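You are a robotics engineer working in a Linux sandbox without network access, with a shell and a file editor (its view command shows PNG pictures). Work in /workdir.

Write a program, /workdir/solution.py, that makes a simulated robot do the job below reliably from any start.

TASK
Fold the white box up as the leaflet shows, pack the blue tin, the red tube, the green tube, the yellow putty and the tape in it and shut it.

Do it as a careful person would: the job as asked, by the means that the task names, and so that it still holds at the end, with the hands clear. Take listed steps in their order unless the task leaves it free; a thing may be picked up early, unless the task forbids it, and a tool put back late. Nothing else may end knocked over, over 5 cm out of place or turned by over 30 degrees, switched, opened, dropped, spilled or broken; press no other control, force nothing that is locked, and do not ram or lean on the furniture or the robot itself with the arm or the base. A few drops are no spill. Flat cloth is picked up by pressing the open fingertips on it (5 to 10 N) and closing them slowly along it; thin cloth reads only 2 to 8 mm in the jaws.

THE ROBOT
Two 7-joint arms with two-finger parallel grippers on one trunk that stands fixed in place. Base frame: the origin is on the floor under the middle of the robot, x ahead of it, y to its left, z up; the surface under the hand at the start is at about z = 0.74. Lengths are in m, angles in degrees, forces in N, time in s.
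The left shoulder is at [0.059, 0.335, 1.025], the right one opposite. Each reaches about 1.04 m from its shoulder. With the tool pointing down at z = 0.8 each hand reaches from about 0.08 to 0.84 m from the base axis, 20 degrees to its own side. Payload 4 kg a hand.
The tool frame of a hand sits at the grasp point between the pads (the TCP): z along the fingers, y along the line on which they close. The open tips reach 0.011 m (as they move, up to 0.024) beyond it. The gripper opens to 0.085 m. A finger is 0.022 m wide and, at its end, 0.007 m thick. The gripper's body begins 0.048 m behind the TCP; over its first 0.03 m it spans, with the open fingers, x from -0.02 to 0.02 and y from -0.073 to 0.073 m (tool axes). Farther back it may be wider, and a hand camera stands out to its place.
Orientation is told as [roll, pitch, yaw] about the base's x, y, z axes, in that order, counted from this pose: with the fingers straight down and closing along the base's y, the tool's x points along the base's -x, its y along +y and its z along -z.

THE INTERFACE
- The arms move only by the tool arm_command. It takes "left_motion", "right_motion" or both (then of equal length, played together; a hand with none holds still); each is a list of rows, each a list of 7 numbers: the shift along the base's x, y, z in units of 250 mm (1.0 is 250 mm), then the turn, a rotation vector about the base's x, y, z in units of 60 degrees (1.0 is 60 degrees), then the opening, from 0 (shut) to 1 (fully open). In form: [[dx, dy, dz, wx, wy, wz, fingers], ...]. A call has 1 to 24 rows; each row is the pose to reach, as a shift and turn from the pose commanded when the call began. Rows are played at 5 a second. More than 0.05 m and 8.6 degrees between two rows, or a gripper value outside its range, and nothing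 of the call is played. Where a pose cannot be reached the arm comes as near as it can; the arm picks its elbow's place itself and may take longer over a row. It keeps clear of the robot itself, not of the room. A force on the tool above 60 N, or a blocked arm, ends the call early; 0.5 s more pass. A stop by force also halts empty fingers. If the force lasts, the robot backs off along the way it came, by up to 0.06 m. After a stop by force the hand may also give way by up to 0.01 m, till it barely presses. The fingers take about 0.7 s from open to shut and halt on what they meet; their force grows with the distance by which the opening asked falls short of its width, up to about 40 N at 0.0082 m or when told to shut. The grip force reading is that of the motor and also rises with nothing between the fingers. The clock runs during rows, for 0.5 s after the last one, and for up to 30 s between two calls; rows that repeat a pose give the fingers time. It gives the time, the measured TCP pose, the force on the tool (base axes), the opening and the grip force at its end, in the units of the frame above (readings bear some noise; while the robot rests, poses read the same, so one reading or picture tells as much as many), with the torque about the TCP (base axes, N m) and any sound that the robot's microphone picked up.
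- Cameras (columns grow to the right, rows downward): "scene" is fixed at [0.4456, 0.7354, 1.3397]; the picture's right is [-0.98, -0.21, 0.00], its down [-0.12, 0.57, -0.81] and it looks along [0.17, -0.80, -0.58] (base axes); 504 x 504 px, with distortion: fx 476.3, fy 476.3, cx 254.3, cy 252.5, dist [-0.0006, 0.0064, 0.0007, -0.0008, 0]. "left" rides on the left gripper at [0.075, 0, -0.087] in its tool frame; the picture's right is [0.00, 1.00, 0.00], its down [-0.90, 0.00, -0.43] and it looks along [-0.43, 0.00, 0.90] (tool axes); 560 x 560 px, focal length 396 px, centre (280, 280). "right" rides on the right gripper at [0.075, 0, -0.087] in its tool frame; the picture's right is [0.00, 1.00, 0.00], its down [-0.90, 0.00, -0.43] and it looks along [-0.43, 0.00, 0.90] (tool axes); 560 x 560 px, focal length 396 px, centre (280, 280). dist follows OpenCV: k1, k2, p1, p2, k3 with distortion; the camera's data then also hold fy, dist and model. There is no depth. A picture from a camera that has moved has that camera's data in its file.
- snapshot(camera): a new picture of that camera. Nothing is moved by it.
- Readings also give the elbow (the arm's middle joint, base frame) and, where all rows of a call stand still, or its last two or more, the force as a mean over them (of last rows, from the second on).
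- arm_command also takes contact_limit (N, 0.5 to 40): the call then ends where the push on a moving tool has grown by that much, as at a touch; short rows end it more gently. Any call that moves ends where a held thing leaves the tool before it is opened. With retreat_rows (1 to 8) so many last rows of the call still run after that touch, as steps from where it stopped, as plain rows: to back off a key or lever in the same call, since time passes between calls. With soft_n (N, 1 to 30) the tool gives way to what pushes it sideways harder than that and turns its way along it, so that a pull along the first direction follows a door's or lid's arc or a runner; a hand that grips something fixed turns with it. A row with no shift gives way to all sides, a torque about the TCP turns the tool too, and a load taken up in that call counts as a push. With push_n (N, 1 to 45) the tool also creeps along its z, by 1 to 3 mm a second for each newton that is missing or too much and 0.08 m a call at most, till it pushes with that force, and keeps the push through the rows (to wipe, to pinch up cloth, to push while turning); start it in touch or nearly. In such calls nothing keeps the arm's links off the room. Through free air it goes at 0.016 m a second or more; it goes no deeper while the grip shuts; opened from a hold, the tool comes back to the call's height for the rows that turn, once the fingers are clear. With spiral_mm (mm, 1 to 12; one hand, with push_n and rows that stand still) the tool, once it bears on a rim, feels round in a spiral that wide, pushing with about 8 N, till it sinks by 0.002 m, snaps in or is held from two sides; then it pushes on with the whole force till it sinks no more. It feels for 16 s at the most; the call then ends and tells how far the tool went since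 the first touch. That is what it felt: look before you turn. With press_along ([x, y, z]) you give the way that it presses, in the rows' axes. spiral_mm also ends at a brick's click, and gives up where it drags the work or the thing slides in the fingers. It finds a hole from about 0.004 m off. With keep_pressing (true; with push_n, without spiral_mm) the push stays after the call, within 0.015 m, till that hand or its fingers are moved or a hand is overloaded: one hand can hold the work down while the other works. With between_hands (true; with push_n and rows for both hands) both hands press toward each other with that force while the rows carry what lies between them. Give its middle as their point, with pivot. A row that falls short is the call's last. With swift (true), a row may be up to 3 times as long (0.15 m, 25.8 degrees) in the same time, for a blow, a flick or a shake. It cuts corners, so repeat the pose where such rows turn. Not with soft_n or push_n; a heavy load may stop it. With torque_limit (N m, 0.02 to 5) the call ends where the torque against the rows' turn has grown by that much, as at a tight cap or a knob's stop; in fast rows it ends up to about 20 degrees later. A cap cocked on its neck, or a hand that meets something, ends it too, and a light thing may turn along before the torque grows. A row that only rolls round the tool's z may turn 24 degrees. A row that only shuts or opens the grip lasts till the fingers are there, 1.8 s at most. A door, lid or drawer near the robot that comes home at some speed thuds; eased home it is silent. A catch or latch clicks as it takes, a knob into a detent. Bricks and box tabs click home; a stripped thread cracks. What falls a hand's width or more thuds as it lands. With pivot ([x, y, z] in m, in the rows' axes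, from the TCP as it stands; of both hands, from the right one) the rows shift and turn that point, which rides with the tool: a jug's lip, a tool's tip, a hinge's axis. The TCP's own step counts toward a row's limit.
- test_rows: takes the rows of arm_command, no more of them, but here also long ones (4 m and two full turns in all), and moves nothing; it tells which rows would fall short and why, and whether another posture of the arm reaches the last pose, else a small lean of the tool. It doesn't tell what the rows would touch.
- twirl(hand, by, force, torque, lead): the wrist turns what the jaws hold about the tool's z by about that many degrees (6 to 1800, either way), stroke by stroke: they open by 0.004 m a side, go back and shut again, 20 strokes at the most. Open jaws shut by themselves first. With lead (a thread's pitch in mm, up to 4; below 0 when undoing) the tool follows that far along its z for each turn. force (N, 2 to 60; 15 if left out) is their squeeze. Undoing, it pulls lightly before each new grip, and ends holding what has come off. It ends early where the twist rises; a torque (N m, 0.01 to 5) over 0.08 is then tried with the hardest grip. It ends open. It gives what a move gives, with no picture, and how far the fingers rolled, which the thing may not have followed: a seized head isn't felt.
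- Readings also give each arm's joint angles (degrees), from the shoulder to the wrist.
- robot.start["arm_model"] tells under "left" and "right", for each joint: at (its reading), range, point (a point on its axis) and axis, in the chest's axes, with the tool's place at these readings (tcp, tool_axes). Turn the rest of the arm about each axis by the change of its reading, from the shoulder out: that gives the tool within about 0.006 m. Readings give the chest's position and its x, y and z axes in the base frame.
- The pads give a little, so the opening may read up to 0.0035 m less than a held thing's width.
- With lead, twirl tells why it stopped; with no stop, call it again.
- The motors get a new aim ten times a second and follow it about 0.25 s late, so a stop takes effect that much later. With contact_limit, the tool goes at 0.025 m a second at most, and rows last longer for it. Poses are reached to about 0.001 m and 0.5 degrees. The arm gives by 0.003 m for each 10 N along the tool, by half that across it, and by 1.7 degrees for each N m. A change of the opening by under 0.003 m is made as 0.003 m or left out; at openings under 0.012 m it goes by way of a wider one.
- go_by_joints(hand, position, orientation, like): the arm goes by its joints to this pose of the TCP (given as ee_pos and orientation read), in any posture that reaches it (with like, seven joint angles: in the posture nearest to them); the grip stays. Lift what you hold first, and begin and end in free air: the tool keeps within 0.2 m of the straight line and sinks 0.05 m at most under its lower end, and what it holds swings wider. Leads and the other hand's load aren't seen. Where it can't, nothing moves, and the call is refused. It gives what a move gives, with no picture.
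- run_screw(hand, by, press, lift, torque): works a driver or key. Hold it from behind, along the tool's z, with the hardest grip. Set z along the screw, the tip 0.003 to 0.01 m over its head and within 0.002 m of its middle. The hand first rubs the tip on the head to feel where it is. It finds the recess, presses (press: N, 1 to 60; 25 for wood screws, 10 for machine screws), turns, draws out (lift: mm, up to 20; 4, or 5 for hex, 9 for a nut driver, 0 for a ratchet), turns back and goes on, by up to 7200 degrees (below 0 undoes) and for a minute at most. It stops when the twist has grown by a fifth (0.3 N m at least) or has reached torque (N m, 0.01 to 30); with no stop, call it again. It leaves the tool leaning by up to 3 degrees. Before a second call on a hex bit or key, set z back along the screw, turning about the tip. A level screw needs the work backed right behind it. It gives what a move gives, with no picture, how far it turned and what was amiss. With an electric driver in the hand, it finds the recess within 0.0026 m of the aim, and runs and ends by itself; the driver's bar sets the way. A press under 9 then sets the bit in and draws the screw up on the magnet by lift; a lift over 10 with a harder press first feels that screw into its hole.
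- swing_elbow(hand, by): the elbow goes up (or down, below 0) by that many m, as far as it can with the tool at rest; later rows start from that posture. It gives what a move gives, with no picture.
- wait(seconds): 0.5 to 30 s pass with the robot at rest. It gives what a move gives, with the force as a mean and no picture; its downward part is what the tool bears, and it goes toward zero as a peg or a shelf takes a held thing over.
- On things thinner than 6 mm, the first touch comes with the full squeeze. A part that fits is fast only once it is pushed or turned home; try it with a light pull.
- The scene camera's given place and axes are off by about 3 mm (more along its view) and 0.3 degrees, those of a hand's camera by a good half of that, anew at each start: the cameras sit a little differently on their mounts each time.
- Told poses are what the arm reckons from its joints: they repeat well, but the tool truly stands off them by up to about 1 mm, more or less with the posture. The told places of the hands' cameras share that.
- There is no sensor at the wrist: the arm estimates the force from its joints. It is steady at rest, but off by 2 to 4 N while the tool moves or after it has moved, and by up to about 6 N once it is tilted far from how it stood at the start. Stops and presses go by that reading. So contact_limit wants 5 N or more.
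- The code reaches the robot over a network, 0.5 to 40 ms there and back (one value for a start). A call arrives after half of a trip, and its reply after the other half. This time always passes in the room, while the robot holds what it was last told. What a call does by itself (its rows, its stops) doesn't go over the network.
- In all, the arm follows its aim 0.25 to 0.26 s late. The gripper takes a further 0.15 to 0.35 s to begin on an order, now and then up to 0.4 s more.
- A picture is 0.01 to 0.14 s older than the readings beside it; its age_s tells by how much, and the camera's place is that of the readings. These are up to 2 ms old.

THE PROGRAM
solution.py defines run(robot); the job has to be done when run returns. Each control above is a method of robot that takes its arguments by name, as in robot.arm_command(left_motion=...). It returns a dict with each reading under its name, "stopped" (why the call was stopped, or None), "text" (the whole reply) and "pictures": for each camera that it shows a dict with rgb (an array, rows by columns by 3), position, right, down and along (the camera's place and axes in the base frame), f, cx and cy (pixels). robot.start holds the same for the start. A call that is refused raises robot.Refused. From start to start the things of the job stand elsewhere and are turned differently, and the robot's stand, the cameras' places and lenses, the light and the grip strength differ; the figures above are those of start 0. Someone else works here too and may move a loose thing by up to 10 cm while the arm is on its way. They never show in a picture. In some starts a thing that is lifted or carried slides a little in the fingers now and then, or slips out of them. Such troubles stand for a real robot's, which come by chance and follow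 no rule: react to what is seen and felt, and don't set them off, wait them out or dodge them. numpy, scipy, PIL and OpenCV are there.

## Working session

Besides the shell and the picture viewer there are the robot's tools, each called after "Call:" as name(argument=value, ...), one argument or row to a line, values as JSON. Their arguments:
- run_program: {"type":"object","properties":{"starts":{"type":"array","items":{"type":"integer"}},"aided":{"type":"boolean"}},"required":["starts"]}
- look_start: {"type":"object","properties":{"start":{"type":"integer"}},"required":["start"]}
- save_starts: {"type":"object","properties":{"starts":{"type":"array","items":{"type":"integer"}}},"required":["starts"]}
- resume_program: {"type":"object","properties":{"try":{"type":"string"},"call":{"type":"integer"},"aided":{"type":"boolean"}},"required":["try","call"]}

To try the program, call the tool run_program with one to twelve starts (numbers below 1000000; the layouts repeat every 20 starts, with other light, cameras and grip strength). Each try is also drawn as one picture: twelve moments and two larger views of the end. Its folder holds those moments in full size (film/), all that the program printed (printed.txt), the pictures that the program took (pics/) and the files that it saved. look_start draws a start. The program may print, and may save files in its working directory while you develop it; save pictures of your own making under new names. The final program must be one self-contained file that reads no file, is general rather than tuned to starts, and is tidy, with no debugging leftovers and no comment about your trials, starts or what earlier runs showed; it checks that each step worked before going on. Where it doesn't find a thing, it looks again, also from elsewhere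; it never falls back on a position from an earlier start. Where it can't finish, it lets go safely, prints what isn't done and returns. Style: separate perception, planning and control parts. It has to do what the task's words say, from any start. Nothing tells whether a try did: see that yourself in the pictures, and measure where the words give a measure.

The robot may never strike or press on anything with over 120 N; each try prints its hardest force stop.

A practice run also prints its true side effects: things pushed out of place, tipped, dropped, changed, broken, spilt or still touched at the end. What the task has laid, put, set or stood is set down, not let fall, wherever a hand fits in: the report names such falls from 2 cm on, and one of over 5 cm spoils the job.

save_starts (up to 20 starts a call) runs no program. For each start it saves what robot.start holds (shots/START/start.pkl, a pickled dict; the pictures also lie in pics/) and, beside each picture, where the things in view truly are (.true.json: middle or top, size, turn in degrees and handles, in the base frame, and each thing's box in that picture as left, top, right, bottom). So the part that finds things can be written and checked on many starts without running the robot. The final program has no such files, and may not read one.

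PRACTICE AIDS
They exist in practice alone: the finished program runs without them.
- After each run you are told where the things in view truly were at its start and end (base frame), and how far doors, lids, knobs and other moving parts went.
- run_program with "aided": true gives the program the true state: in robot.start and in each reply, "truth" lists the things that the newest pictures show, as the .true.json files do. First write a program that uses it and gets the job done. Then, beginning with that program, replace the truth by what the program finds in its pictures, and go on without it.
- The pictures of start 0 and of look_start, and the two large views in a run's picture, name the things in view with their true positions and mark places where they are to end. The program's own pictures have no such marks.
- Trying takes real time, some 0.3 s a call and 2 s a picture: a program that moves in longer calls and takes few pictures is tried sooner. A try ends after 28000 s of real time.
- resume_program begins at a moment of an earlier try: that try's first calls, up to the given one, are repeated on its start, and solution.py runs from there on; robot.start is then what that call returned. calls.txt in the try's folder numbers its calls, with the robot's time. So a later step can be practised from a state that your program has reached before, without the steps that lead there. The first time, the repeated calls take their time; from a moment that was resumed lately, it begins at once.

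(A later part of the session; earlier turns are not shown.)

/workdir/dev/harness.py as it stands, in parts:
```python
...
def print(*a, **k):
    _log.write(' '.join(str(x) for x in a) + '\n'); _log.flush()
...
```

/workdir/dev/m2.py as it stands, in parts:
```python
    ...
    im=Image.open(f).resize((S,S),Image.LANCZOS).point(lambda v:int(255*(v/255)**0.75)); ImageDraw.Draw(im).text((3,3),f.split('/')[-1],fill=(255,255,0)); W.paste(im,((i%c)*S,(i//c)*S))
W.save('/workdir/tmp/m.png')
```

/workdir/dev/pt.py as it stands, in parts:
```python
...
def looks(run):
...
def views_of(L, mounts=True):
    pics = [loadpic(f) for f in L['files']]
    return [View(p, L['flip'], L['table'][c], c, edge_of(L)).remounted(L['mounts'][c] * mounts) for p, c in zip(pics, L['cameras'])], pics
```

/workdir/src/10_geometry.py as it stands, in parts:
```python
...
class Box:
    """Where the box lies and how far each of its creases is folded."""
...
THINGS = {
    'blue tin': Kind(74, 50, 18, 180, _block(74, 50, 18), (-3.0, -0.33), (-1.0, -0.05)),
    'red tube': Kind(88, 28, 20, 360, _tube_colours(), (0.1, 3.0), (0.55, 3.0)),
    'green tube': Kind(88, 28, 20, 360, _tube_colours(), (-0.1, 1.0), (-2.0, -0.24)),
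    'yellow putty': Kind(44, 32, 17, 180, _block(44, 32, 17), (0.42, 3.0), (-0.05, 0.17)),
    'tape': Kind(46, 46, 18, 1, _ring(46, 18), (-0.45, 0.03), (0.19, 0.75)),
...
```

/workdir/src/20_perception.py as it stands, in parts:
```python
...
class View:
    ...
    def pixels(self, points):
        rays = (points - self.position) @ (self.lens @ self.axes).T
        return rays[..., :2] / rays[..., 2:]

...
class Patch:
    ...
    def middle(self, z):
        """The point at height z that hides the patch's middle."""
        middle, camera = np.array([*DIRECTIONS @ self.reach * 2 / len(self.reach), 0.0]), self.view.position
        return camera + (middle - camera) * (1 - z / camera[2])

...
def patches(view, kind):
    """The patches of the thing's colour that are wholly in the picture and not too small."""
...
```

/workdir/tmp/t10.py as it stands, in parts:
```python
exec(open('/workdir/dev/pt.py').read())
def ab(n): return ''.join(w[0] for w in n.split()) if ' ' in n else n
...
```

```bash
cd /workdir && grep -H "DROP" runs/064*/log.txt | sed 's/runs.064_start//; s/.log.txt:  DROP//; s/call.*//' | awk '{printf "%s;", $0} NR%5==0{print ""}' | tr -s ' ' | cut -c1-420; ls runs/064_start191 runs/064_start191/pics | head -30; grep -n -m3 -B3 -A3 "not to be seen" runs/064_start191/log.txt | cut -c1-200 | head -30
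```

```text
181 [-47. -90. 54.] -> blue u-30 v-138 z9 y20 t180 ;181 [ -8. -21. 62.] -> red u19 v-13 z28 y6 t10 ;181 [-107. 59. 62.] -> green u-91 v84 z14 y5 t28 ;181 [-74. 45. 62.] -> yellow u-65 v49 z24 y-88 t90 ;181 [-56. -13. 61.] -> tape u-56 v-13 z11 y-30 t0 ;
183 [-10. -60. 54.] -> blue u-9 v-44 z27 y5 t90 ;183 [ -6. -39. 62.] -> red u19 v-15 z28 y-19 t10 ;183 [ 6. 56. 57.] -> green u22 v61 z10 y-5 t10 ;183 [-83. 47. 62.] -> yellow u-150 v114 z8 y178 t0 ;183 [-64. -7. 61.] -> tape u-28 v-4 z22 y-77 t147 ;
184 [-59. -49. 54.] -> blue u-46 v-33 z11 y178 t0 ;184 [ 6. -29. 62.] -> red u-2 v37 z10 y5 t10 ;184 [-107. 59. 62.] -> green u-92 v85 z14 y2 t36 ;184 [-49. 40. 62.] -> yellow u-50 v40 z11 y1 t0 ;184 [-81. 7. 61.] -> tape u-68 v-43 z24 y89 t90 ;
186 [ 18. -34. 54.] -> blue u18 v-33 z11 y-1 t0 ;186 [ 6. 9. 54.] -> red u21 v18 z10 y3 t10 ;186 [-69. 58. 62.] -> green u-45 v61 z30 y-1 t38 ;186 [-108. 52. 62.] -> yellow u-107 v54 z8 y-178 t0 ;186 [-56. -13. 61.] -> tape u-56 v-11 z11 y-177 t0 ;
187 [ 13. -43. 54.] -> blue u12 v-42 z11 y-180 t0 ;187 [ 4. -51. 62.] -> red u19 v-30 z28 y-16 t10 ;187 [-69. 58. 62.] -> green u-47 v61 z31 y3 t39 ;187 [-74. 45. 62.] -> yellow u-69 v46 z24 y-84 t90 ;187 [-107. 27. 61.] -> tape u-109 v28 z9 y-50 t0 ;
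189 [ -38. -107. 54.] -> blue u-32 v-111 z9 y10 t0 ;189 [ 2. -88. 62.] -> red u27 v-94 z8 y-8 t10 ;189 [-97. 59. 62.] -> green u-109 v38 z8 y-79 t10 ;189 [-74. 45. 62.] -> yellow u-64 v51 z24 y-92 t90 ;189 [-81. 7. 61.] -> tape u-70 v2 z24 y90 t90 ;
191 [ 17. -99. 54.] -> blue u26 v-107 z25 y-24 t90 ;191 [-13. -10. 58.] -> red u3 v-2 z10 y5 t10 ;191 [-107. 59. 62.] -> green u-91 v84 z14 y9 t36 ;191 [-99. 50. 62.] -> yellow u-146 v36 z8 y-172 t180 ;191 [-98. 20. 61.] -> tape u-127 v22 z9 y-174 t180 ;
192 [-32. -76. 54.] -> blue u-94 v-132 z9 y-166 t0 ;192 [ 3. -110. 62.] -> red u28 v-92 z8 y3 t170 ;192 [-41. 57. 62.] -> green u-27 v64 z10 y3 t10 ;192 [-49. 40. 62.] -> yellow u-152 v164 z8 y32 t0 ;192 [-73. 0. 61.] -> tape u-68 v-0 z24 y89 t90 ;
194 [ 19. -43. 54.] -> blue u21 v-39 z11 y177 t0 ;194 [-44. -87. 62.] -> red u-28 v-93 z8 y-9 t10 ;194 [-13. 57. 60.] -> green u3 v66 z10 y-5 t10 ;194 [-83. 47. 62.] -> yellow u-149 v310 z8 y6 t0 ;194 [-56. -13. 61.] -> tape u-56 v-14 z11 y31 t0 ;
195 [-63. -96. 54.] -> blue u-74 v-131 z9 y-175 t180 ;195 [ 6. -1. 54.] -> red u33 v45 z10 y-33 t170 ;195 [ 6. 57. 57.] -> green u23 v63 z10 y-6 t4 ;195 [-91. 48. 62.] -> yellow u-100 v48 z22 y92 t90 ;195 [-64. -7. 61.] -> tape u-64 v-7 z9 y-111 t0 ;
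197 [-85. -98. 54.] -> blue u-79 v-109 z25 y11 t90 ;197 [-23. -38. 62.] -> red u-5 v-26 z10 y-12 t10 ;197 [-60. 58. 62.] -> green u-34 v62 z10 y9 t10 ;197 [-49. 40. 62.] -> yellow u-150 v265 z8 y60 t0 ;197 [-98. 20. 61.] -> tape u-147 v14 z9 y-72 t180 ;
runs/064_start191:
calls.txt
film
film.png
jlog.pkl
log.txt
looks.pkl
pics
printed.txt
solution.py
states.pkl

runs/064_start191/pics:
000_left.json
000_left.png
000_right.json
000_right.png
000_scene.json
000_scene.png
008_left.json
008_left.png
009_right.json
009_right.png
015_left.json
015_left.png
016_right.json
016_right.png
022_left.json
022_left.png
023_right.json
39-    width 74.0
40-  DROP [ 17. -99.  54.] -> blue u26 v-107 z25 y-24 t90 call 471
41-  look true 109 81 181.3/0 err [ 1.2  0.4 -0.4] BACK~31 t=933
42:  TROUBLE in pack : the blue tin is not to be seen call 536 
43-  look true 109 81 181.3/0 err [ 1.4  0.4 -0.4] BACK~31 t=1023
44-== pack blue tin call 546
45-    RAKE L [ 16. -90.  18.] > [  15. -140.] call 546
46-  look true 109 81 181.3/0 err [ 1.4 -0.1 -0.4] BACK~31 t=1046
47:  TROUBLE in pack : the blue tin is not to be seen call 614 
48-  look true 109 81 181.3/0 err [ 1.4  0.1 -0.5] BACK~31 t=1140
49-== pack blue tin call 624
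50:  TROUBLE in pack : the blue tin is not to be seen call 682 
51-  look true 109 81 181.3/0 err [ 1.3  0.1 -0.5] BACK~31 t=1242
52-  GAVE UP blue u23 v-156 z25 y-23 t90 call 692
53-== pack red tube call 692
```

```bash
cd /workdir && cat dev/m2.py; cat > tmp/t_tin.py <<'E'
exec(open('/workdir/dev/pt.py').read())
ims=[]
for run in ('064_start191','064_start197','062_start176'):
    Ls=[L for L in looks(run) if L['kind']=='round' and L['name']=='blue tin']
    L=Ls[1 if run.startswith('062') else 0]
    views,pics=views_of(L); box=Box(*L['box'])
    t=L['truth']['blue tin']; print(run,t['centre'],t.get('tilt'),t.get('yaw'))
    for v,p in zip(views,pics):
        ps=list(patches(v,THINGS['blue tin'])); print('  ',[(q.middle(25).round(), (q.reach[:18]+q.reach[18:]).min().round(),(q.reach[:18]+q.reach[18:]).max().round()) for q in ps])
        im=np.clip(p['rgb']*(150/np.percentile(p['rgb'],70)),0,255).astype(np.uint8)[...,::-1].copy()
        for q in ps: cv2.polylines(im,[np.round(v.pixels(np.c_[q.corners,np.zeros(len(q.corners))])).astype(np.int32)],True,(0,255,255))
        ims.append(cv2.resize(im,(400,400)))
cv2.imwrite('/workdir/tmp/m.png',np.vstack([np.hstack(ims[i:i+3]) for i in (0,3,6)]))
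E
python3 tmp/t_tin.py
```

```text
"""python3 dev/m2.py RUN size n1 n2 ... : montage of pictures by number"""
import sys, glob
from PIL import Image, ImageDraw
run=glob.glob('/workdir/runs/'+sys.argv[1]+'*')[0]; S=int(sys.argv[2])
fs=[glob.glob(run+'/pics/%s_*.png'%n)[0] for n in sys.argv[3:]]
n=len(fs); c=min(n,3 if n<=6 else 4)
W=Image.new('RGB',(c*S,((n+c-1)//c)*S))
for i,f in enumerate(fs):
    im=Image.open(f).resize((S,S),Image.LANCZOS).point(lambda v:int(255*(v/255)**0.75)); ImageDraw.Draw(im).text((3,3),f.split('/')[-1],fill=(255,255,0)); W.paste(im,((i%c)*S,(i//c)*S))
W.save('/workdir/tmp/m.png')
064_start191 [0.434, 0.191, 0.765] 90 -24.0
   [(array([430., 187.,  25.]), np.float64(28.0), np.float64(89.0))]
   [(array([431., 198.,  25.]), np.float64(28.0), np.float64(89.0))]
   [(array([440., 191.,  25.]), np.float64(27.0), np.float64(90.0))]
064_start197 [0.538, 0.194, 0.765] 90 12.0
   [(array([534., 190.,  25.]), np.float64(24.0), np.float64(89.0))]
   [(array([536., 200.,  25.]), np.float64(33.0), np.float64(89.0))]
   [(array([544., 195.,  25.]), np.float64(24.0), np.float64(92.0))]
062_start176 [0.53, -0.046, 0.777] 90 0.0
   [(array([518.,  35.,  25.]), np.float64(25.0), np.float64(69.0))]
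   [(array([526.,  59.,  25.]), np.float64(24.0), np.float64(76.0))]
   [(array([542.,  42.,  25.]), np.float64(35.0), np.float64(69.0))]
```

View /workdir/tmp/m.png

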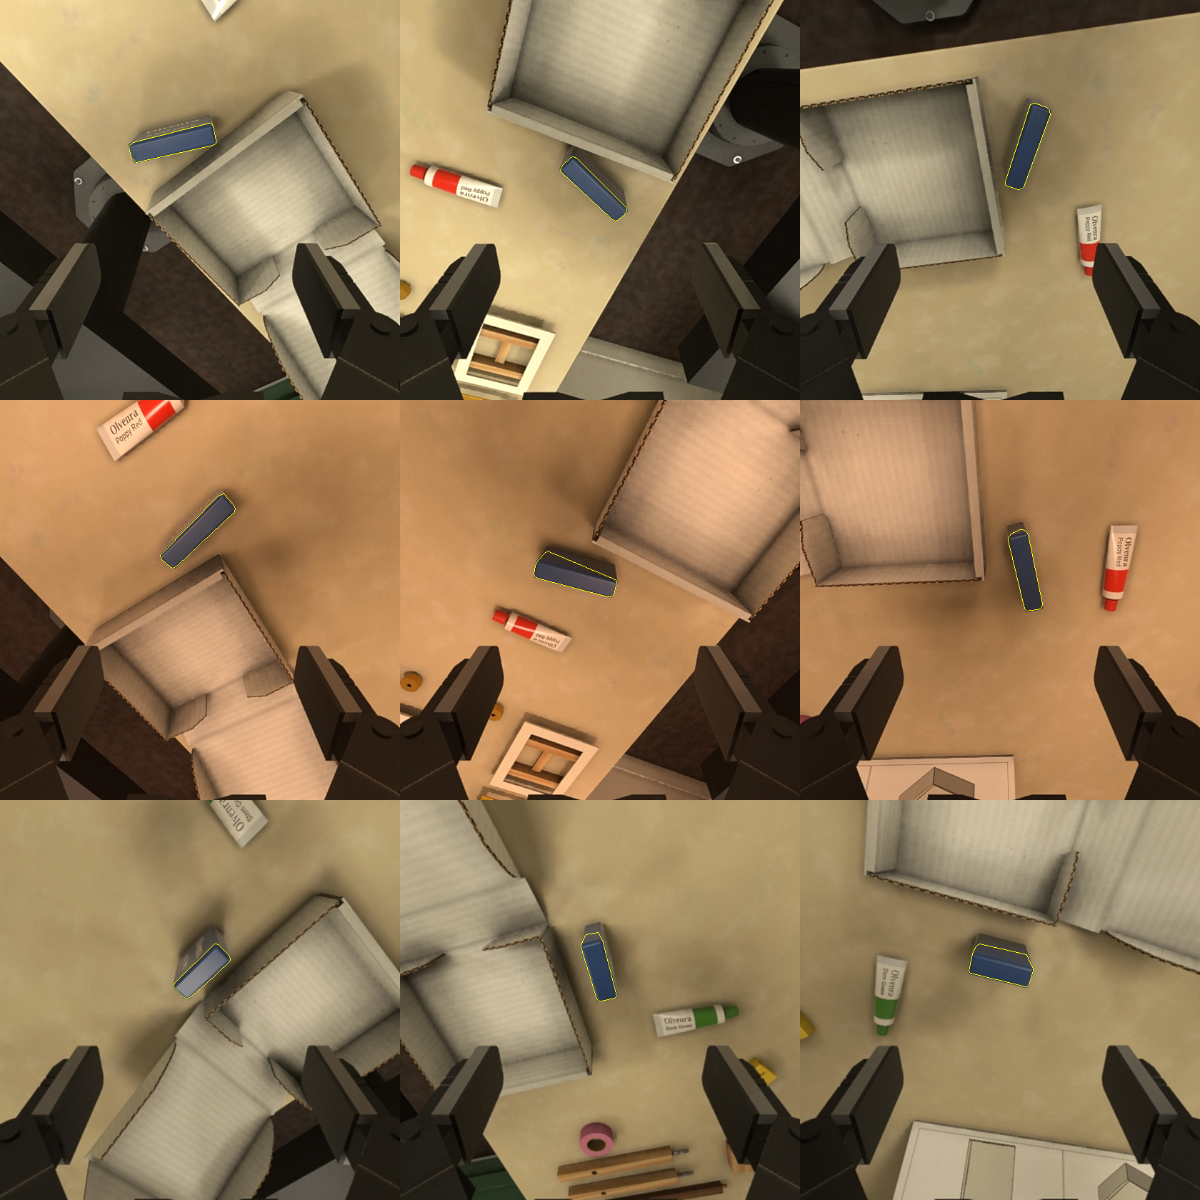

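```bash
cd /workdir && wc -l src/*.py && cat src/20_perception.py
```

```text
   15 src/00_head.py
  267 src/10_geometry.py
  379 src/20_perception.py
  469 src/30_planning.py
  165 src/40_control.py
  629 src/50_job.py
 1924 total
# ======================================================================================
# Perception
# ======================================================================================

MAP_ORIGIN = np.array([100.0, -760.0])
MAP_SIZE = np.array([880.0, 1520.0])
CARD_YELLOW = -0.18
EVIDENCE = 150.0
FOOT_RADIUS = 300.0
MOUNT_SPREAD = np.array([2.0, 2.0, 2.0, 0.2, 0.2, 0.2])


def colour_channels(rgb):
    """Yellowness, redness and lightness, as logarithms so that shade cancels out of the first two."""
    red, green, blue = np.moveaxis(np.log(rgb + 6), -1, 0)
    return np.dstack([(red + green) / 2 - blue, red - green, (red + green + blue) / 3])


def table_colour(picture):
    """The table's colour to this camera: that of the yellower of the large bright areas."""
    colours = colour_channels(cv2.blur(picture['rgb'].astype(np.float32), (5, 5))).reshape(-1, 3)
    colours = colours[colours[:, 2] > np.percentile(colours[:, 2], 90) - 0.7]
    return np.median(colours[np.abs(colours[:, 0] - np.percentile(colours[:, 0], 80)) < 0.06], axis=0)


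def card_likeness(yellow, light, darkest):
    """From 1 for white card to -1 for the table or the floor."""
    return np.where(light > darkest, np.clip(2 * yellow / CARD_YELLOW - 1, -1, 1), -1)


class View:
    """A picture from a hand with open jaws, and its camera's place in the working frame."""

    def __init__(self, picture, flip, table, camera, edge):
        self.camera = camera
        self.position = np.array(picture['position']) * flip * 1000 - UP * TABLE_Z
        self.axes = np.array([picture[name] for name in ('right', 'down', 'along')]) * flip
        self.lens = np.array([[picture['f'], 0, picture['cx'] - 0.5], [0, picture['f'], picture['cy'] - 0.5], [0, 0, 1]])
        rgb = cv2.GaussianBlur(picture['rgb'].astype(np.float32), (0, 0), 0.9)
        self.colour = (colour_channels(rgb) - table).astype(np.float32)
        warm = rgb[..., :2].mean(axis=2) + 6
        self.white = ((rgb[..., 2] + 6 - warm * np.exp(-table[0])) / np.exp(table[2])).astype(np.float32)
        row, column = np.indices(rgb.shape[:2])
        x, y = (column - picture['cx']) / picture['f'], (row - picture['cy']) / picture['f']
        fingers = (y > 0.11) & (np.abs(x) > 0.31 + 0.5 * np.maximum(y - 0.32, 0)) | (y > 0.6)
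        self.clear = (~fingers).astype(np.float32)
        rays = np.dstack([x, y, np.ones_like(x)]) @ self.axes
        top, floor = (self.position - rays / rays[..., 2:] * (self.position[2] + depth) for depth in (0, TABLE_Z))
        grey_foot = (top[..., 0] < edge) & (np.hypot(floor[..., 0], floor[..., 1]) < FOOT_RADIUS)
        card = card_likeness(self.colour[..., 0], self.colour[..., 2], -1.1) * self.clear
        self.card = np.where(grey_foot, np.minimum(card, 0), card)

    def remounted(self, error):
        """The view with the camera shifted (mm) and turned (degrees) in its own axes."""
        view = copy.copy(self)
        view.position = self.position + error[:3] @ self.axes
        view.axes = cv2.Rodrigues(np.radians(error[3:]))[0] @ self.axes
        return view

    def mirrored(self):
        view = copy.copy(self)
        view.position, view.axes = self.position * [1, -1, 1], self.axes * [1, -1, 1]
        return view

    def pixels(self, points):
        rays = (points - self.position) @ (self.lens @ self.axes).T
        return rays[..., :2] / rays[..., 2:]

    def shadow(self, points):
        """The places on the table that the points hide."""
        return self.position[:2] + (points - self.position)[:, :2] * (
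            self.position[2] / (self.position[2] - points[:, 2:]))

    def from_above(self, cell):
        """Maps of the table's plane (columns along x, rows along y): colour, and what was in sight."""
        plane = np.array([[cell, 0, 0], [0, cell, 0], [*MAP_ORIGIN, 0] - self.position]).T
        size = tuple(int(n) for n in MAP_SIZE / cell)
        colour, clear = (cv2.warpPerspective(image, self.lens @ self.axes @ plane, size,
                                             flags=cv2.WARP_INVERSE_MAP | cv2.INTER_LINEAR)
                         for image in (self.colour, self.clear))
        return *np.moveaxis(colour, -1, 0), clear > 0.99


def sample(image, pixels):
    pixels = pixels.astype(np.float32)
    flat = pixels.reshape(len(pixels), -1, 2)
    return cv2.remap(image, flat[..., 0], flat[..., 1], cv2.INTER_LINEAR).reshape(pixels.shape[:-1])


def drawn(polygons, shape):
    """A mask of the polygons."""
    mask = np.zeros(shape, np.uint8)
    for polygon in polygons:
        cv2.fillPoly(mask, [np.round(np.asarray(polygon) * 16).astype(np.int32)], 1, shift=4)
    return mask


def distances(mask):
    return cv2.distanceTransform((mask == 0).astype(np.uint8), cv2.DIST_L2, 5)


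def grown(mask, radius):
    return distances(mask) <= radius


def mapped(polygons):
    """A map of polygons on the table."""
    return drawn([polygon - MAP_ORIGIN for polygon in polygons], MAP_SIZE[::-1].astype(int))


# ---- the table

def bare_table(view, cell):
    yellow, red, light, seen = view.from_above(cell)
    return seen & (np.abs(yellow) < 0.09) & (np.abs(red) < 0.06) & (light > -0.65)


def table_edge(views):
    """The x at which the dark floor gives way to the table, or None."""
    votes = 0
    for view in views:
        _, _, light, seen = view.from_above(1)
        floor, table = seen & (light < -0.65), bare_table(view, 1)
        votes = votes + (floor[:, :-8] & table[:, 8:]).sum(axis=0)
    if votes.max() < 80:
        return None
    peak = np.argmax(votes)
    around = np.arange(max(peak - 10, 0), peak + 11)
    return MAP_ORIGIN[0] + 4 + np.average(around, weights=votes[around])


def taken_ground(views, box, things):
    """A map of all that is not known to be table, leaving out the box and the things."""
    free = np.any([bare_table(view, 1) for view in views], axis=0)
    free |= grown(mapped(box.footprint()), 8) | grown(mapped([thing.footprint() for thing in things]), 16)
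    return cv2.morphologyEx((~free).astype(np.uint8), cv2.MORPH_OPEN, np.ones((7, 7)))


# ---- the box

def rough_box(views, box, yaws):
    """The place and yaw at which the box's outline best covers what is white."""
    cell, half = 4, 85
    whites = []
    for view in views:
        yellow, _, light, seen = view.from_above(cell)
        whites.append(card_likeness(yellow, light, -0.65) * seen.astype(np.float32))
    best = (-np.inf, box)
    for yaw in yaws:
        turned, score = Box(box.x, box.y, yaw, box.folds), 0
        for view, white in zip(views, whites):
            inside = drawn([(view.shadow(turned.outline(name)) - [box.x, box.y]) / cell + half for name in PANELS],
                           (2 * half + 1, 2 * half + 1))
            pattern = 2 * inside.astype(np.float32) - grown(inside, 6)
            score = score + cv2.filter2D(white, -1, pattern, borderType=cv2.BORDER_CONSTANT)
        _, top, _, where = cv2.minMaxLoc(score)
        if top > best[0]:
            best = (top, Box(*MAP_ORIGIN + cell * np.array(where), yaw, box.folds))
    return best[1]


def _rim_points():
    """For each panel, points along its outline (u, v, 0), the outline's direction and the way out."""
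    rims = {}
    for name, panel in PANELS.items():
        corners = np.array([(*corner, 0.0) for corner in panel.outline])
        rows = []
        for a, b in zip(corners, np.roll(corners, -1, axis=0)):
            along = unit(b - a)
            out = np.cross(along, UP) * np.sign(np.cross(along, UP) @ (a - corners.mean(axis=0)))
            count = int(np.linalg.norm(b - a) / 6)
            rows += [(a + (b - a) * k / count, along, out) for k in range(1, count)]
        rims[name] = np.array(rows)
    return rims


RIMS = _rim_points()


def rim(box, view):
    """The rim points of the panels, on the face that is turned to the camera, with their directions."""
    parts = []
    for name in PANELS:
        rotation, shift = box.frame(name)
        part = RIMS[name] @ rotation.T
        part[:, 0] += shift + rotation[:, 2] * np.sign((view.position - shift) @ rotation[:, 2]) * CARD / 2
        parts.append(part)
    return np.moveaxis(np.concatenate(parts), 1, 0)


def rim_pixels(box, view):
    """The rim points in the picture, with the directions along the rim and out of the panel."""
    points, along, out = rim(box, view)
    pixels = view.pixels(points)
    along = view.pixels(points + along) - pixels
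    along /= np.linalg.norm(along, axis=1, keepdims=True)
    across = along[:, ::-1] * [1, -1]
    return pixels, along, across * np.sign(np.sum(across * (view.pixels(points + out) - pixels), axis=1))[:, None]


def silhouette(box, view):
    return drawn([view.pixels(box.outline(name)) for name in PANELS], view.white.shape)


def outline_matches(box, view, reach):
    """Rim points on the box's silhouette, and where within reach the white really ends."""
    pixels, along, out = rim_pixels(box, view)
    covered = silhouette(box, view).astype(np.float32)
    probe = pixels[:, None] + out[:, None] * np.array([-4.0, 3.5, 7.0, -reach - 3.0, reach + 3.0])[:, None]
    cover = sample(covered, probe)
    chosen = np.flatnonzero((cover[:, 0] > 0.5) & (cover[:, 1:3].max(axis=1) < 0.5)
                            & (sample(view.clear, probe).min(axis=1) > 0.99))
    if not len(chosen):
        return chosen, np.zeros((0, 2)), np.zeros((0, 2)), np.zeros(0, bool)
    offsets = np.arange(-reach - 2, reach + 2.25, 0.25)
    lines = pixels[chosen, None] + out[chosen, None] * offsets[:, None]
    profile = np.mean([sample(view.white, lines + along[chosen, None] * side) for side in range(-3, 4)], axis=0)
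    fall = profile[:, :-16] - profile[:, 16:]
    peak = fall.max(axis=1, keepdims=True)
    near = (np.abs(offsets[8:-8] - offsets[8:-8][fall.argmax(axis=1), None]) < 3) * np.maximum(fall - 0.6 * peak, 1e-9)
    offset = (near * offsets[8:-8]).sum(axis=1) / near.sum(axis=1)
    return chosen, pixels[chosen] + out[chosen] * offset[:, None], out[chosen], peak[:, 0] > 0.04


def fit_box(views, box, cameras=()):
    """Fits the box's place, and the mounts of the named cameras, to the silhouettes.

    Gives the box, the mounts' errors and the share of the silhouette that was found in its place.
    """
    start = np.array([box.x, box.y, box.yaw, *np.zeros(6 * len(cameras))])
    spread = np.array([1e3] * 3 + list(MOUNT_SPREAD) * len(cameras))

    def unpacked(values):
        errors = dict(zip(cameras, values[3:].reshape(-1, 6)))
        return (Box(*values[:3], box.folds), errors,
                [view.remounted(errors[view.camera]) if errors else view for view in views])

    def misses(values, matches):
        trial, _, seen = unpacked(values)
        return np.concatenate([np.sum((view.pixels(rim(trial, view)[0][chosen]) - ends) * out, axis=1)[found]
                               for view, (chosen, ends, out, found) in zip(seen, matches)])

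    values = start
    for reach in (10, 5, 3):
        trial, _, seen = unpacked(values)
        matches = [outline_matches(trial, view, reach) for view in seen]
        values = least_squares(lambda v: np.r_[misses(v, matches), (v - start) / spread], values, loss='cauchy',
                               f_scale=reach / 3, x_scale='jac', max_nfev=8).x
    share = np.sum(np.abs(misses(values, matches)) < 2) / max(sum(len(match[0]) for match in matches), 100)
    return *unpacked(values)[:2], share


def card_covered(box, views):
    """How many more pixels of card than of anything else lie in the box's silhouettes."""
    return sum(np.vdot(view.card, silhouette(box, view)) for view in views)


def refolded(views, box, ranges):
    """The box with the one fold changed that the silhouettes speak most against, or None if all agree."""
    best = (EVIDENCE, None)
    for name, angles in ranges.items():
        trials = [box.folded({name: angle}) for angle in angles]
        covered = np.array([card_covered(trial, views) for trial in trials])
        gain = covered.max() - covered[np.abs(angles - box.folds[name]) <= 4].max()
        if gain > best[0]:
            best = (gain, trials[covered.argmax()])
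    return best[1]


def find_box(views, box, folds):
    """The box, folded as far on its way to the given folds as the views show, or None."""
    ranges = {name: np.linspace(angle, box.folds[name], 25) for name, angle in folds.items() if angle > box.folds[name] + 6}
    trials = []
    for k in (0, 12, 24) if ranges else (0,):
        trial = box.folded(folds | {name: angles[k] for name, angles in ranges.items()})
        trial, _, share = fit_box(views, rough_box(views, trial, box.yaw + np.arange(-24, 25, 4)))
        trials.append((card_covered(trial, views) - EVIDENCE * (k > 0), share, trial))
    _, share, box = max(trials, key=lambda trial: trial[0])
    for _ in range(2 * len(ranges)):
        other = refolded(views, box, ranges)
        if not other:
            break
        box, _, share = fit_box(views, other)
    return box if share > 0.4 else None


# ---- the things

TILT_DOUBT = 0.2
DIRECTIONS = np.array([heading(angle) for angle in range(0, 360, 10)]).T


class Patch:
    """A coloured patch in a view, by its outermost points in all directions, as they lie on the table's plane."""

    def __init__(self, view, points):
        self.view = view
        self.corners = points[np.argmax(points @ DIRECTIONS, axis=0)]
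        self.reach = np.sum(self.corners * DIRECTIONS.T, axis=1) + 0.5

    def middle(self, z):
        """The point at height z that hides the patch's middle."""
        middle, camera = np.array([*DIRECTIONS @ self.reach * 2 / len(self.reach), 0.0]), self.view.position
        return camera + (middle - camera) * (1 - z / camera[2])

    def overreach(self, points):
        """In all directions, how far the points reach beyond the patch."""
        return (self.view.shadow(points) @ DIRECTIONS).max(axis=0) - self.reach

    def cut_off(self, box):
        """In all directions, whether the patch ends at the edge of a wall."""
        edges = rim(box, self.view)[0]
        return cdist(self.corners, self.view.shadow(edges[edges[:, 2] > 25])).min(axis=1, initial=np.inf) < 6


def patches(view, kind):
    """The patches of the thing's colour that are wholly in the picture and not too small."""
    yellow, red, light, seen = view.from_above(1)
    match = seen & (light > -2.0) & (yellow > kind.yellow[0]) & (yellow < kind.yellow[1])
    match &= (red > kind.red[0]) & (red < kind.red[1])
    match = cv2.morphologyEx(match.astype(np.uint8), cv2.MORPH_OPEN, np.ones((3, 3)))
    count, labels = cv2.connectedComponents(grown(match, 11).astype(np.uint8))
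    hidden = grown(~seen, 3)
    rows, columns = np.nonzero(match)
    for label in range(1, count):
        own = labels[rows, columns] == label
        if own.sum() > 200 and not hidden[rows[own], columns[own]].any():
            yield Patch(view, np.c_[columns[own], rows[own]] + MAP_ORIGIN)


def find_thing(views, name, z=0.0):
    """The thing, lying flat at height z, that best explains a patch of its colour, or None."""
    best = (None, 1.4)
    for patch in (patch for view in views for patch in patches(view, THINGS[name])):
        def misses(values):
            excess = patch.overreach(Thing(name, *values, z).placed(THINGS[name].shape))
            return excess - np.clip(excess.mean(), -0.5, 1.5)

        middle = patch.middle(z + 10)[:2]
        yaws = sorted(range(0, 360, 20), key=lambda yaw: np.std(np.add(*misses([*middle, yaw]).reshape(2, -1))))
        for yaw in yaws[:4]:
            fit = least_squares(misses, [*middle, yaw], max_nfev=12)
            misfit = np.sqrt(np.mean(fit.fun ** 2))
            if misfit < best[1]:
                best = (Thing(name, *fit.x, z), misfit)
    return best[0]


def fit_fallen(group, cut_off, start, tilting):
    """Fits a thing's place, its height and perhaps its tilt to the patches.  Gives the misfit and the thing."""
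    def misses(values):
        points = Thing(start.name, *values).placed(start.kind.shape)
        excess = np.concatenate([patch.overreach(points) for patch in group]) - 0.5
        return np.where(cut_off & (excess > 0), 0.1 * excess, excess)

    count = 4 if not tilting else 5 if 'tube' in start.name else 6
    fit = least_squares(misses, start[1:1 + count], loss='soft_l1', x_scale=[1, 1, 3, 2, 4, 4][:count], max_nfev=25)
    return np.sqrt(2 * fit.cost / len(fit.fun)), Thing(start.name, *fit.x)


def find_fallen(views, name, box):
    """The thing, however it lies, that best explains the patches that several views show at one place, or None."""
    found = [patch for view in views for patch in patches(view, THINGS[name])]
    middles = np.reshape([patch.middle(20) for patch in found], (-1, 3))
    tilts = [None, (0, 0)] + [(0, 90), (89, 0), (0, 35), (35, 0)] * ('tube' not in name)
    best = (None, 1.3)
    for near in np.unique(cdist(middles, middles) < 35, axis=0):
        group = list(compress(found, near))
        cut_off = np.concatenate([patch.cut_off(box) for patch in group])
        for tilt, yaw in product(tilts, range(5, 360, 45)) if len(group) > 1 else ():
            start = Thing(name, 0, 0, yaw, 0, *tilt or ())
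            x, y, z = middles[near].mean(axis=0) - start.placed(start.kind.shape).mean(axis=0)
            misfit, thing = fit_fallen(group, cut_off, start._replace(x=x, y=y, z=z), bool(tilt))
            misfit += TILT_DOUBT * bool(tilt)
            if misfit < best[1] and (thing.flat or abs(thing.axes[2, 2]) < 0.97):
                best = (thing._replace(z=0.0) if thing.flat and thing.z < 7 else thing, misfit)
    return best[0]
```

```bash
cd /workdir && cat src/00_head.py src/10_geometry.py && cat tmp/t_tin.py
```

```text
"""Fold the white box, pack five things in it and shut it."""
import copy
import re
from contextlib import suppress
from functools import partial
from itertools import compress, islice, product
from typing import Callable, NamedTuple

import cv2
import numpy as np
from scipy.optimize import least_squares
from scipy.spatial.distance import cdist
from scipy.spatial.transform import Rotation


# ======================================================================================
# Geometry.  Lengths are in mm and angles in degrees; z is the height over the table.
# ======================================================================================

TABLE_Z = 740.0
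CARD = 1.5
HANDS = ('left', 'right')
UP = np.array([0.0, 0.0, 1.0])
FULL_OPENING = 85.0
TIP_REACH = 24.0
WRIST_BACK = 333.5
SIDE = {'left': 1, 'right': -1}
AWAY = {'left': 180.0, 'right': -180.0}
OTHER = {'left': 'right', 'right': 'left'}


def unit(vector):
    vector = np.asarray(vector, float)
    return vector / np.linalg.norm(vector)


def turn(axis, angle):
    return cv2.Rodrigues(unit(axis) * np.radians(angle))[0]


def heading(angle):
    return np.array([np.cos(np.radians(angle)), np.sin(np.radians(angle))])


def wrapped(angle, period=360.0):
    return (angle + period / 2) % period - period / 2


class Pose(NamedTuple):
    """A hand: the place of its shut fingertips, its yaw, the way its body leans, its opening."""
    x: float
    y: float
    z: float
    yaw: float = 0.0
    lean_x: float = 0.0
    lean_y: float = 0.0
    opening: float = 0.0

    @property
    def tip(self):
        return np.array(self[:3])

    @property
    def axes(self):
        lean = Rotation.from_rotvec([-self.lean_y, self.lean_x, 0.0], degrees=True).as_matrix()
        return lean @ turn(UP, self.yaw) @ np.diag([-1.0, 1.0, -1.0])

    def at(self, tip):
        return Pose(*tip, *self[3:])

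    def shifted(self, shift):
        return self.at(self.tip + shift)

    def raised(self, z):
        return self._replace(z=z)

    def opened(self, opening):
        return self._replace(opening=opening)


def tip_setback(opening):
    """How far the fingertips draw back as the jaws open."""
    return 56.9 - np.sqrt(57.15 ** 2 - (opening / 2 - 5.7) ** 2)


FINGER = [(0.0, s) for s in range(0, 40, 2)] + [(4.5, 0.0)] + [(11.5, s) for s in range(6, 40, 2)]
KNUCKLE = [(11.5 + 1.3 * s, 38.0 + s) for s in range(3, 16, 3)]
HAND = np.array([(x, y, -72) for x in (-20, 0, 20) for y in range(-72, 73, 18)]
                + [(*heading(angle) * 44, -s) for angle in range(0, 360, 24) for s in (76, 120, 160)]
                + [(x, y, -98) for x in range(-65, 98, 18) for y in (-25, -8, 8, 25)])


def finger_points(pose, section=FINGER, edges=(-11.0, 11.0)):
    """Points on the edges of both fingers, measured from the pose's tip."""
    setback = tip_setback(pose.opening)
    local = [(x, side * (pose.opening / 2 + y), -s - setback) for y, s in section for x in edges for side in (-1, 1)]
    return np.array(local) @ pose.axes.T


def jaw_points(pose):
    """Points all over the fingers, their knuckles and the gap between their tips, in the room."""
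    gap = [(-y, 0.0) for y in np.arange(6, pose.opening / 2 + 3, 6)]
    return finger_points(pose, gap + FINGER + KNUCKLE, np.linspace(-11, 11, 5)) + pose.tip


def hand_points(pose):
    """Points on the palm, the wrist and the camera, in the room."""
    return HAND @ pose.axes.T + pose.tip


class Panel(NamedTuple):
    """A stiff piece of the blank, in the flat blank's own frame (u across, v toward the lid)."""
    parent: str
    hinge: tuple
    outward: tuple
    outline: list


def _strip(v0, v1, half0, half1=None):
    half1 = half1 or half0
    return [(-half0, v0), (half0, v0), (half1, v1), (-half1, v1)]


def _panels():
    panels = {
        'base': Panel('', (0, 0), (0, 0), _strip(-75.7, 75.8, 81.2)),
        'front wall': Panel('base', (0, -75.7), (0, -1), _strip(-75.7, -124.1, 82.0)),
        'wall top': Panel('front wall', (0, -124.1), (0, -1), _strip(-124.1, -130.0, 80.0)),
        'inner wall': Panel('wall top', (0, -130.0), (0, -1), _strip(-130.0, -178.0, 78.5, 76.0)),
        'back wall': Panel('base', (0, 75.8), (0, 1), _strip(75.8, 124.3, 82.0)),
        'lid': Panel('back wall', (0, 124.3), (0, 1), _strip(124.3, 266.6, 77.1)),
        'flap': Panel('lid', (0, 266.6), (0, 1), _strip(266.6, 307.0, 71.0, 61.0)),
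    }
    for name, s in (('near', 1), ('far', -1)):
        def sided(points):
            return [(s * u, v) for u, v in points]
        panels[name + ' side'] = Panel('base', (s * 81.2, 0), (s, 0), sided(
            [(81.2, -72.7), (130, -72.7), (130, 72.7), (81.2, 72.7)]))
        panels[name + ' front ear'] = Panel(name + ' side', (s * 106, -72.7), (0, -1), sided(
            [(83.5, -72.7), (128, -72.7), (128, -113.7), (118, -132.7), (83.5, -132.7)]))
        panels[name + ' back ear'] = Panel(name + ' side', (s * 106, 72.7), (0, 1), sided(
            [(83.5, 72.7), (128, 72.7), (128, 108), (118, 127), (83.5, 127)]))
        panels[name + ' wing'] = Panel('lid', (s * 77.1, 195), (s, 0), sided(
            [(77.1, 130), (89, 134), (102, 146), (112, 161), (118, 174), (118, 244), (77.1, 259.5)]))
    return panels


PANELS = _panels()


class Box:
    """Where the box lies and how far each of its creases is folded."""

    def __init__(self, x, y, yaw, folds=None):
        self.x, self.y, self.yaw = x, y, yaw
        self.folds = {name: 0.0 for name in PANELS if name != 'base'} | (folds or {})
        self._frames = {'base': (turn(UP, yaw), np.array([x, y, CARD / 2]))}

    def folded(self, folds):
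        return Box(self.x, self.y, self.yaw, self.folds | folds)

    def frame(self, name='base'):
        """Rotation and shift that take a panel's flat (u, v, 0) to its place in the room."""
        if name not in self._frames:
            panel = PANELS[name]
            rotation, shift = self.frame(panel.parent)
            hinge = np.array([*panel.hinge, 0.0])
            fold = turn([panel.outward[1], -panel.outward[0], 0.0], self.folds[name])
            self._frames[name] = rotation @ fold, shift + rotation @ (hinge - fold @ hinge)
        return self._frames[name]

    def point(self, u, v, name='base'):
        rotation, shift = self.frame(name)
        return rotation @ [u, v, 0.0] + shift

    def outline(self, name):
        rotation, shift = self.frame(name)
        return np.array(PANELS[name].outline) @ rotation[:, :2].T + shift

    def footprint(self, names=PANELS):
        return [self.outline(name)[:, :2] for name in names]

    def way(self, u, v):
        return turn(UP, self.yaw) @ [u, v, 0.0]

    def local(self, points):
        return (np.asarray(points) - [self.x, self.y, 0.0]) @ turn(UP, self.yaw)

    def pose(self, u, v, z, yaw=0.0, lean=(0.0, 0.0), opening=0.0):
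        """A hand's pose in the box's frame; at yaw 0 the jaws close along v."""
        x, y, _ = self.point(u, v)
        return Pose(x, y, z, yaw + wrapped(self.yaw - 180), *self.way(*lean)[:2], opening)


def _block(length, width, height):
    return np.array([(x * (length / 2 - a), y * (width / 2 - b), height / 2 + z * (height / 2 - c))
                     for x in (-1, 1) for y in (-1, 1) for z in (-1, 1) for a, b, c in 2.0 - 2.0 * np.eye(3)])


def _ring(diameter, height):
    return np.array([(*heading(angle) * diameter / 2, z) for angle in range(0, 360, 15) for z in (0, height)])


def _tube_colours():
    """The cap and the upper half of the band of a tube that lies with its cap toward +x."""
    sections = [(43.5, 5.5, 11, 5.5, 360), (17, 10.5, 9.8, 8, 181), (-1, 11, 8.4, 8, 181)]
    return np.array([(x, wide * cos, z + high * sin)
                     for x, wide, z, high, arc in sections for cos, sin in map(heading, range(0, arc, 30))])


class Kind(NamedTuple):
    """A thing to pack: its size, the turn that leaves it the same, its coloured part, and that colour against the table's."""
    length: float
    width: float
    height: float
    period: float
    shape: np.ndarray
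    yellow: tuple
    red: tuple


THINGS = {
    'blue tin': Kind(74, 50, 18, 180, _block(74, 50, 18), (-3.0, -0.33), (-1.0, -0.05)),
    'red tube': Kind(88, 28, 20, 360, _tube_colours(), (0.1, 3.0), (0.55, 3.0)),
    'green tube': Kind(88, 28, 20, 360, _tube_colours(), (-0.1, 1.0), (-2.0, -0.24)),
    'yellow putty': Kind(44, 32, 17, 180, _block(44, 32, 17), (0.42, 3.0), (-0.05, 0.17)),
    'tape': Kind(46, 46, 18, 1, _ring(46, 18), (-0.45, 0.03), (0.19, 0.75)),
}


class Thing(NamedTuple):
    """How a thing lies: the middle of its underside, its yaw, and the tilt of one that has fallen."""
    name: str
    x: float
    y: float
    yaw: float
    z: float = 0.0
    pitch: float = 0.0
    roll: float = 0.0

    @property
    def kind(self):
        return THINGS[self.name]

    @property
    def flat(self):
        return self.pitch == self.roll == 0

    @property
    def axes(self):
        return Rotation.from_euler('xyz', [self.roll, self.pitch, self.yaw], degrees=True).as_matrix()

    @property
    def spans(self):
        """What the jaws span along the thing and across it."""
        return self.kind.length, 21.0 if 'tube' in self.name else self.kind.width

    @property
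    def handle(self):
        """The point at which the fingers take hold."""
        return self.placed(np.array([16.0 if 'tube' in self.name else 0.0, 0.0, self.kind.height / 2]))

    def placed(self, points):
        return points @ self.axes.T + [self.x, self.y, self.z]

    def body(self, margin=0.0):
        """Points all through the thing, made wider by the margin."""
        x, y, z = np.mgrid[-1:1:15j, -1:1:9j, -1:1:4j].reshape(3, -1)
        if self.name == 'tape':
            x, y = np.array([x, y]) / np.maximum(np.hypot(x, y), 1)
        if 'tube' in self.name:
            y, z = y * np.interp(x, (-1, 0, 0.7, 0.8), (1, 0.8, 0.8, 0.4)), z * np.interp(x, (-1, 0.7, 0.8), (0.1, 1, 0.5))
        length, width, height = self.kind[:3]
        return self.placed(np.c_[x * (length / 2 + margin), y * (width / 2 + margin), (z + 1) * height / 2])

    def footprint(self):
        return cv2.convexHull(self.body()[:, :2].astype(np.float32))[:, 0]

    def distance(self, other):
        return np.hypot(self.x - other.x, self.y - other.y)


exec(open('/workdir/dev/pt.py').read())
ims=[]
for run in ('064_start191','064_start197','062_start176'):
    Ls=[L for L in looks(run) if L['kind']=='round' and L['name']=='blue tin']
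    L=Ls[1 if run.startswith('062') else 0]
    views,pics=views_of(L); box=Box(*L['box'])
    t=L['truth']['blue tin']; print(run,t['centre'],t.get('tilt'),t.get('yaw'))
    for v,p in zip(views,pics):
        ps=list(patches(v,THINGS['blue tin'])); print('  ',[(q.middle(25).round(), (q.reach[:18]+q.reach[18:]).min().round(),(q.reach[:18]+q.reach[18:]).max().round()) for q in ps])
        im=np.clip(p['rgb']*(150/np.percentile(p['rgb'],70)),0,255).astype(np.uint8)[...,::-1].copy()
        for q in ps: cv2.polylines(im,[np.round(v.pixels(np.c_[q.corners,np.zeros(len(q.corners))])).astype(np.int32)],True,(0,255,255))
        ims.append(cv2.resize(im,(400,400)))
cv2.imwrite('/workdir/tmp/m.png',np.vstack([np.hstack(ims[i:i+3]) for i in (0,3,6)]))
```

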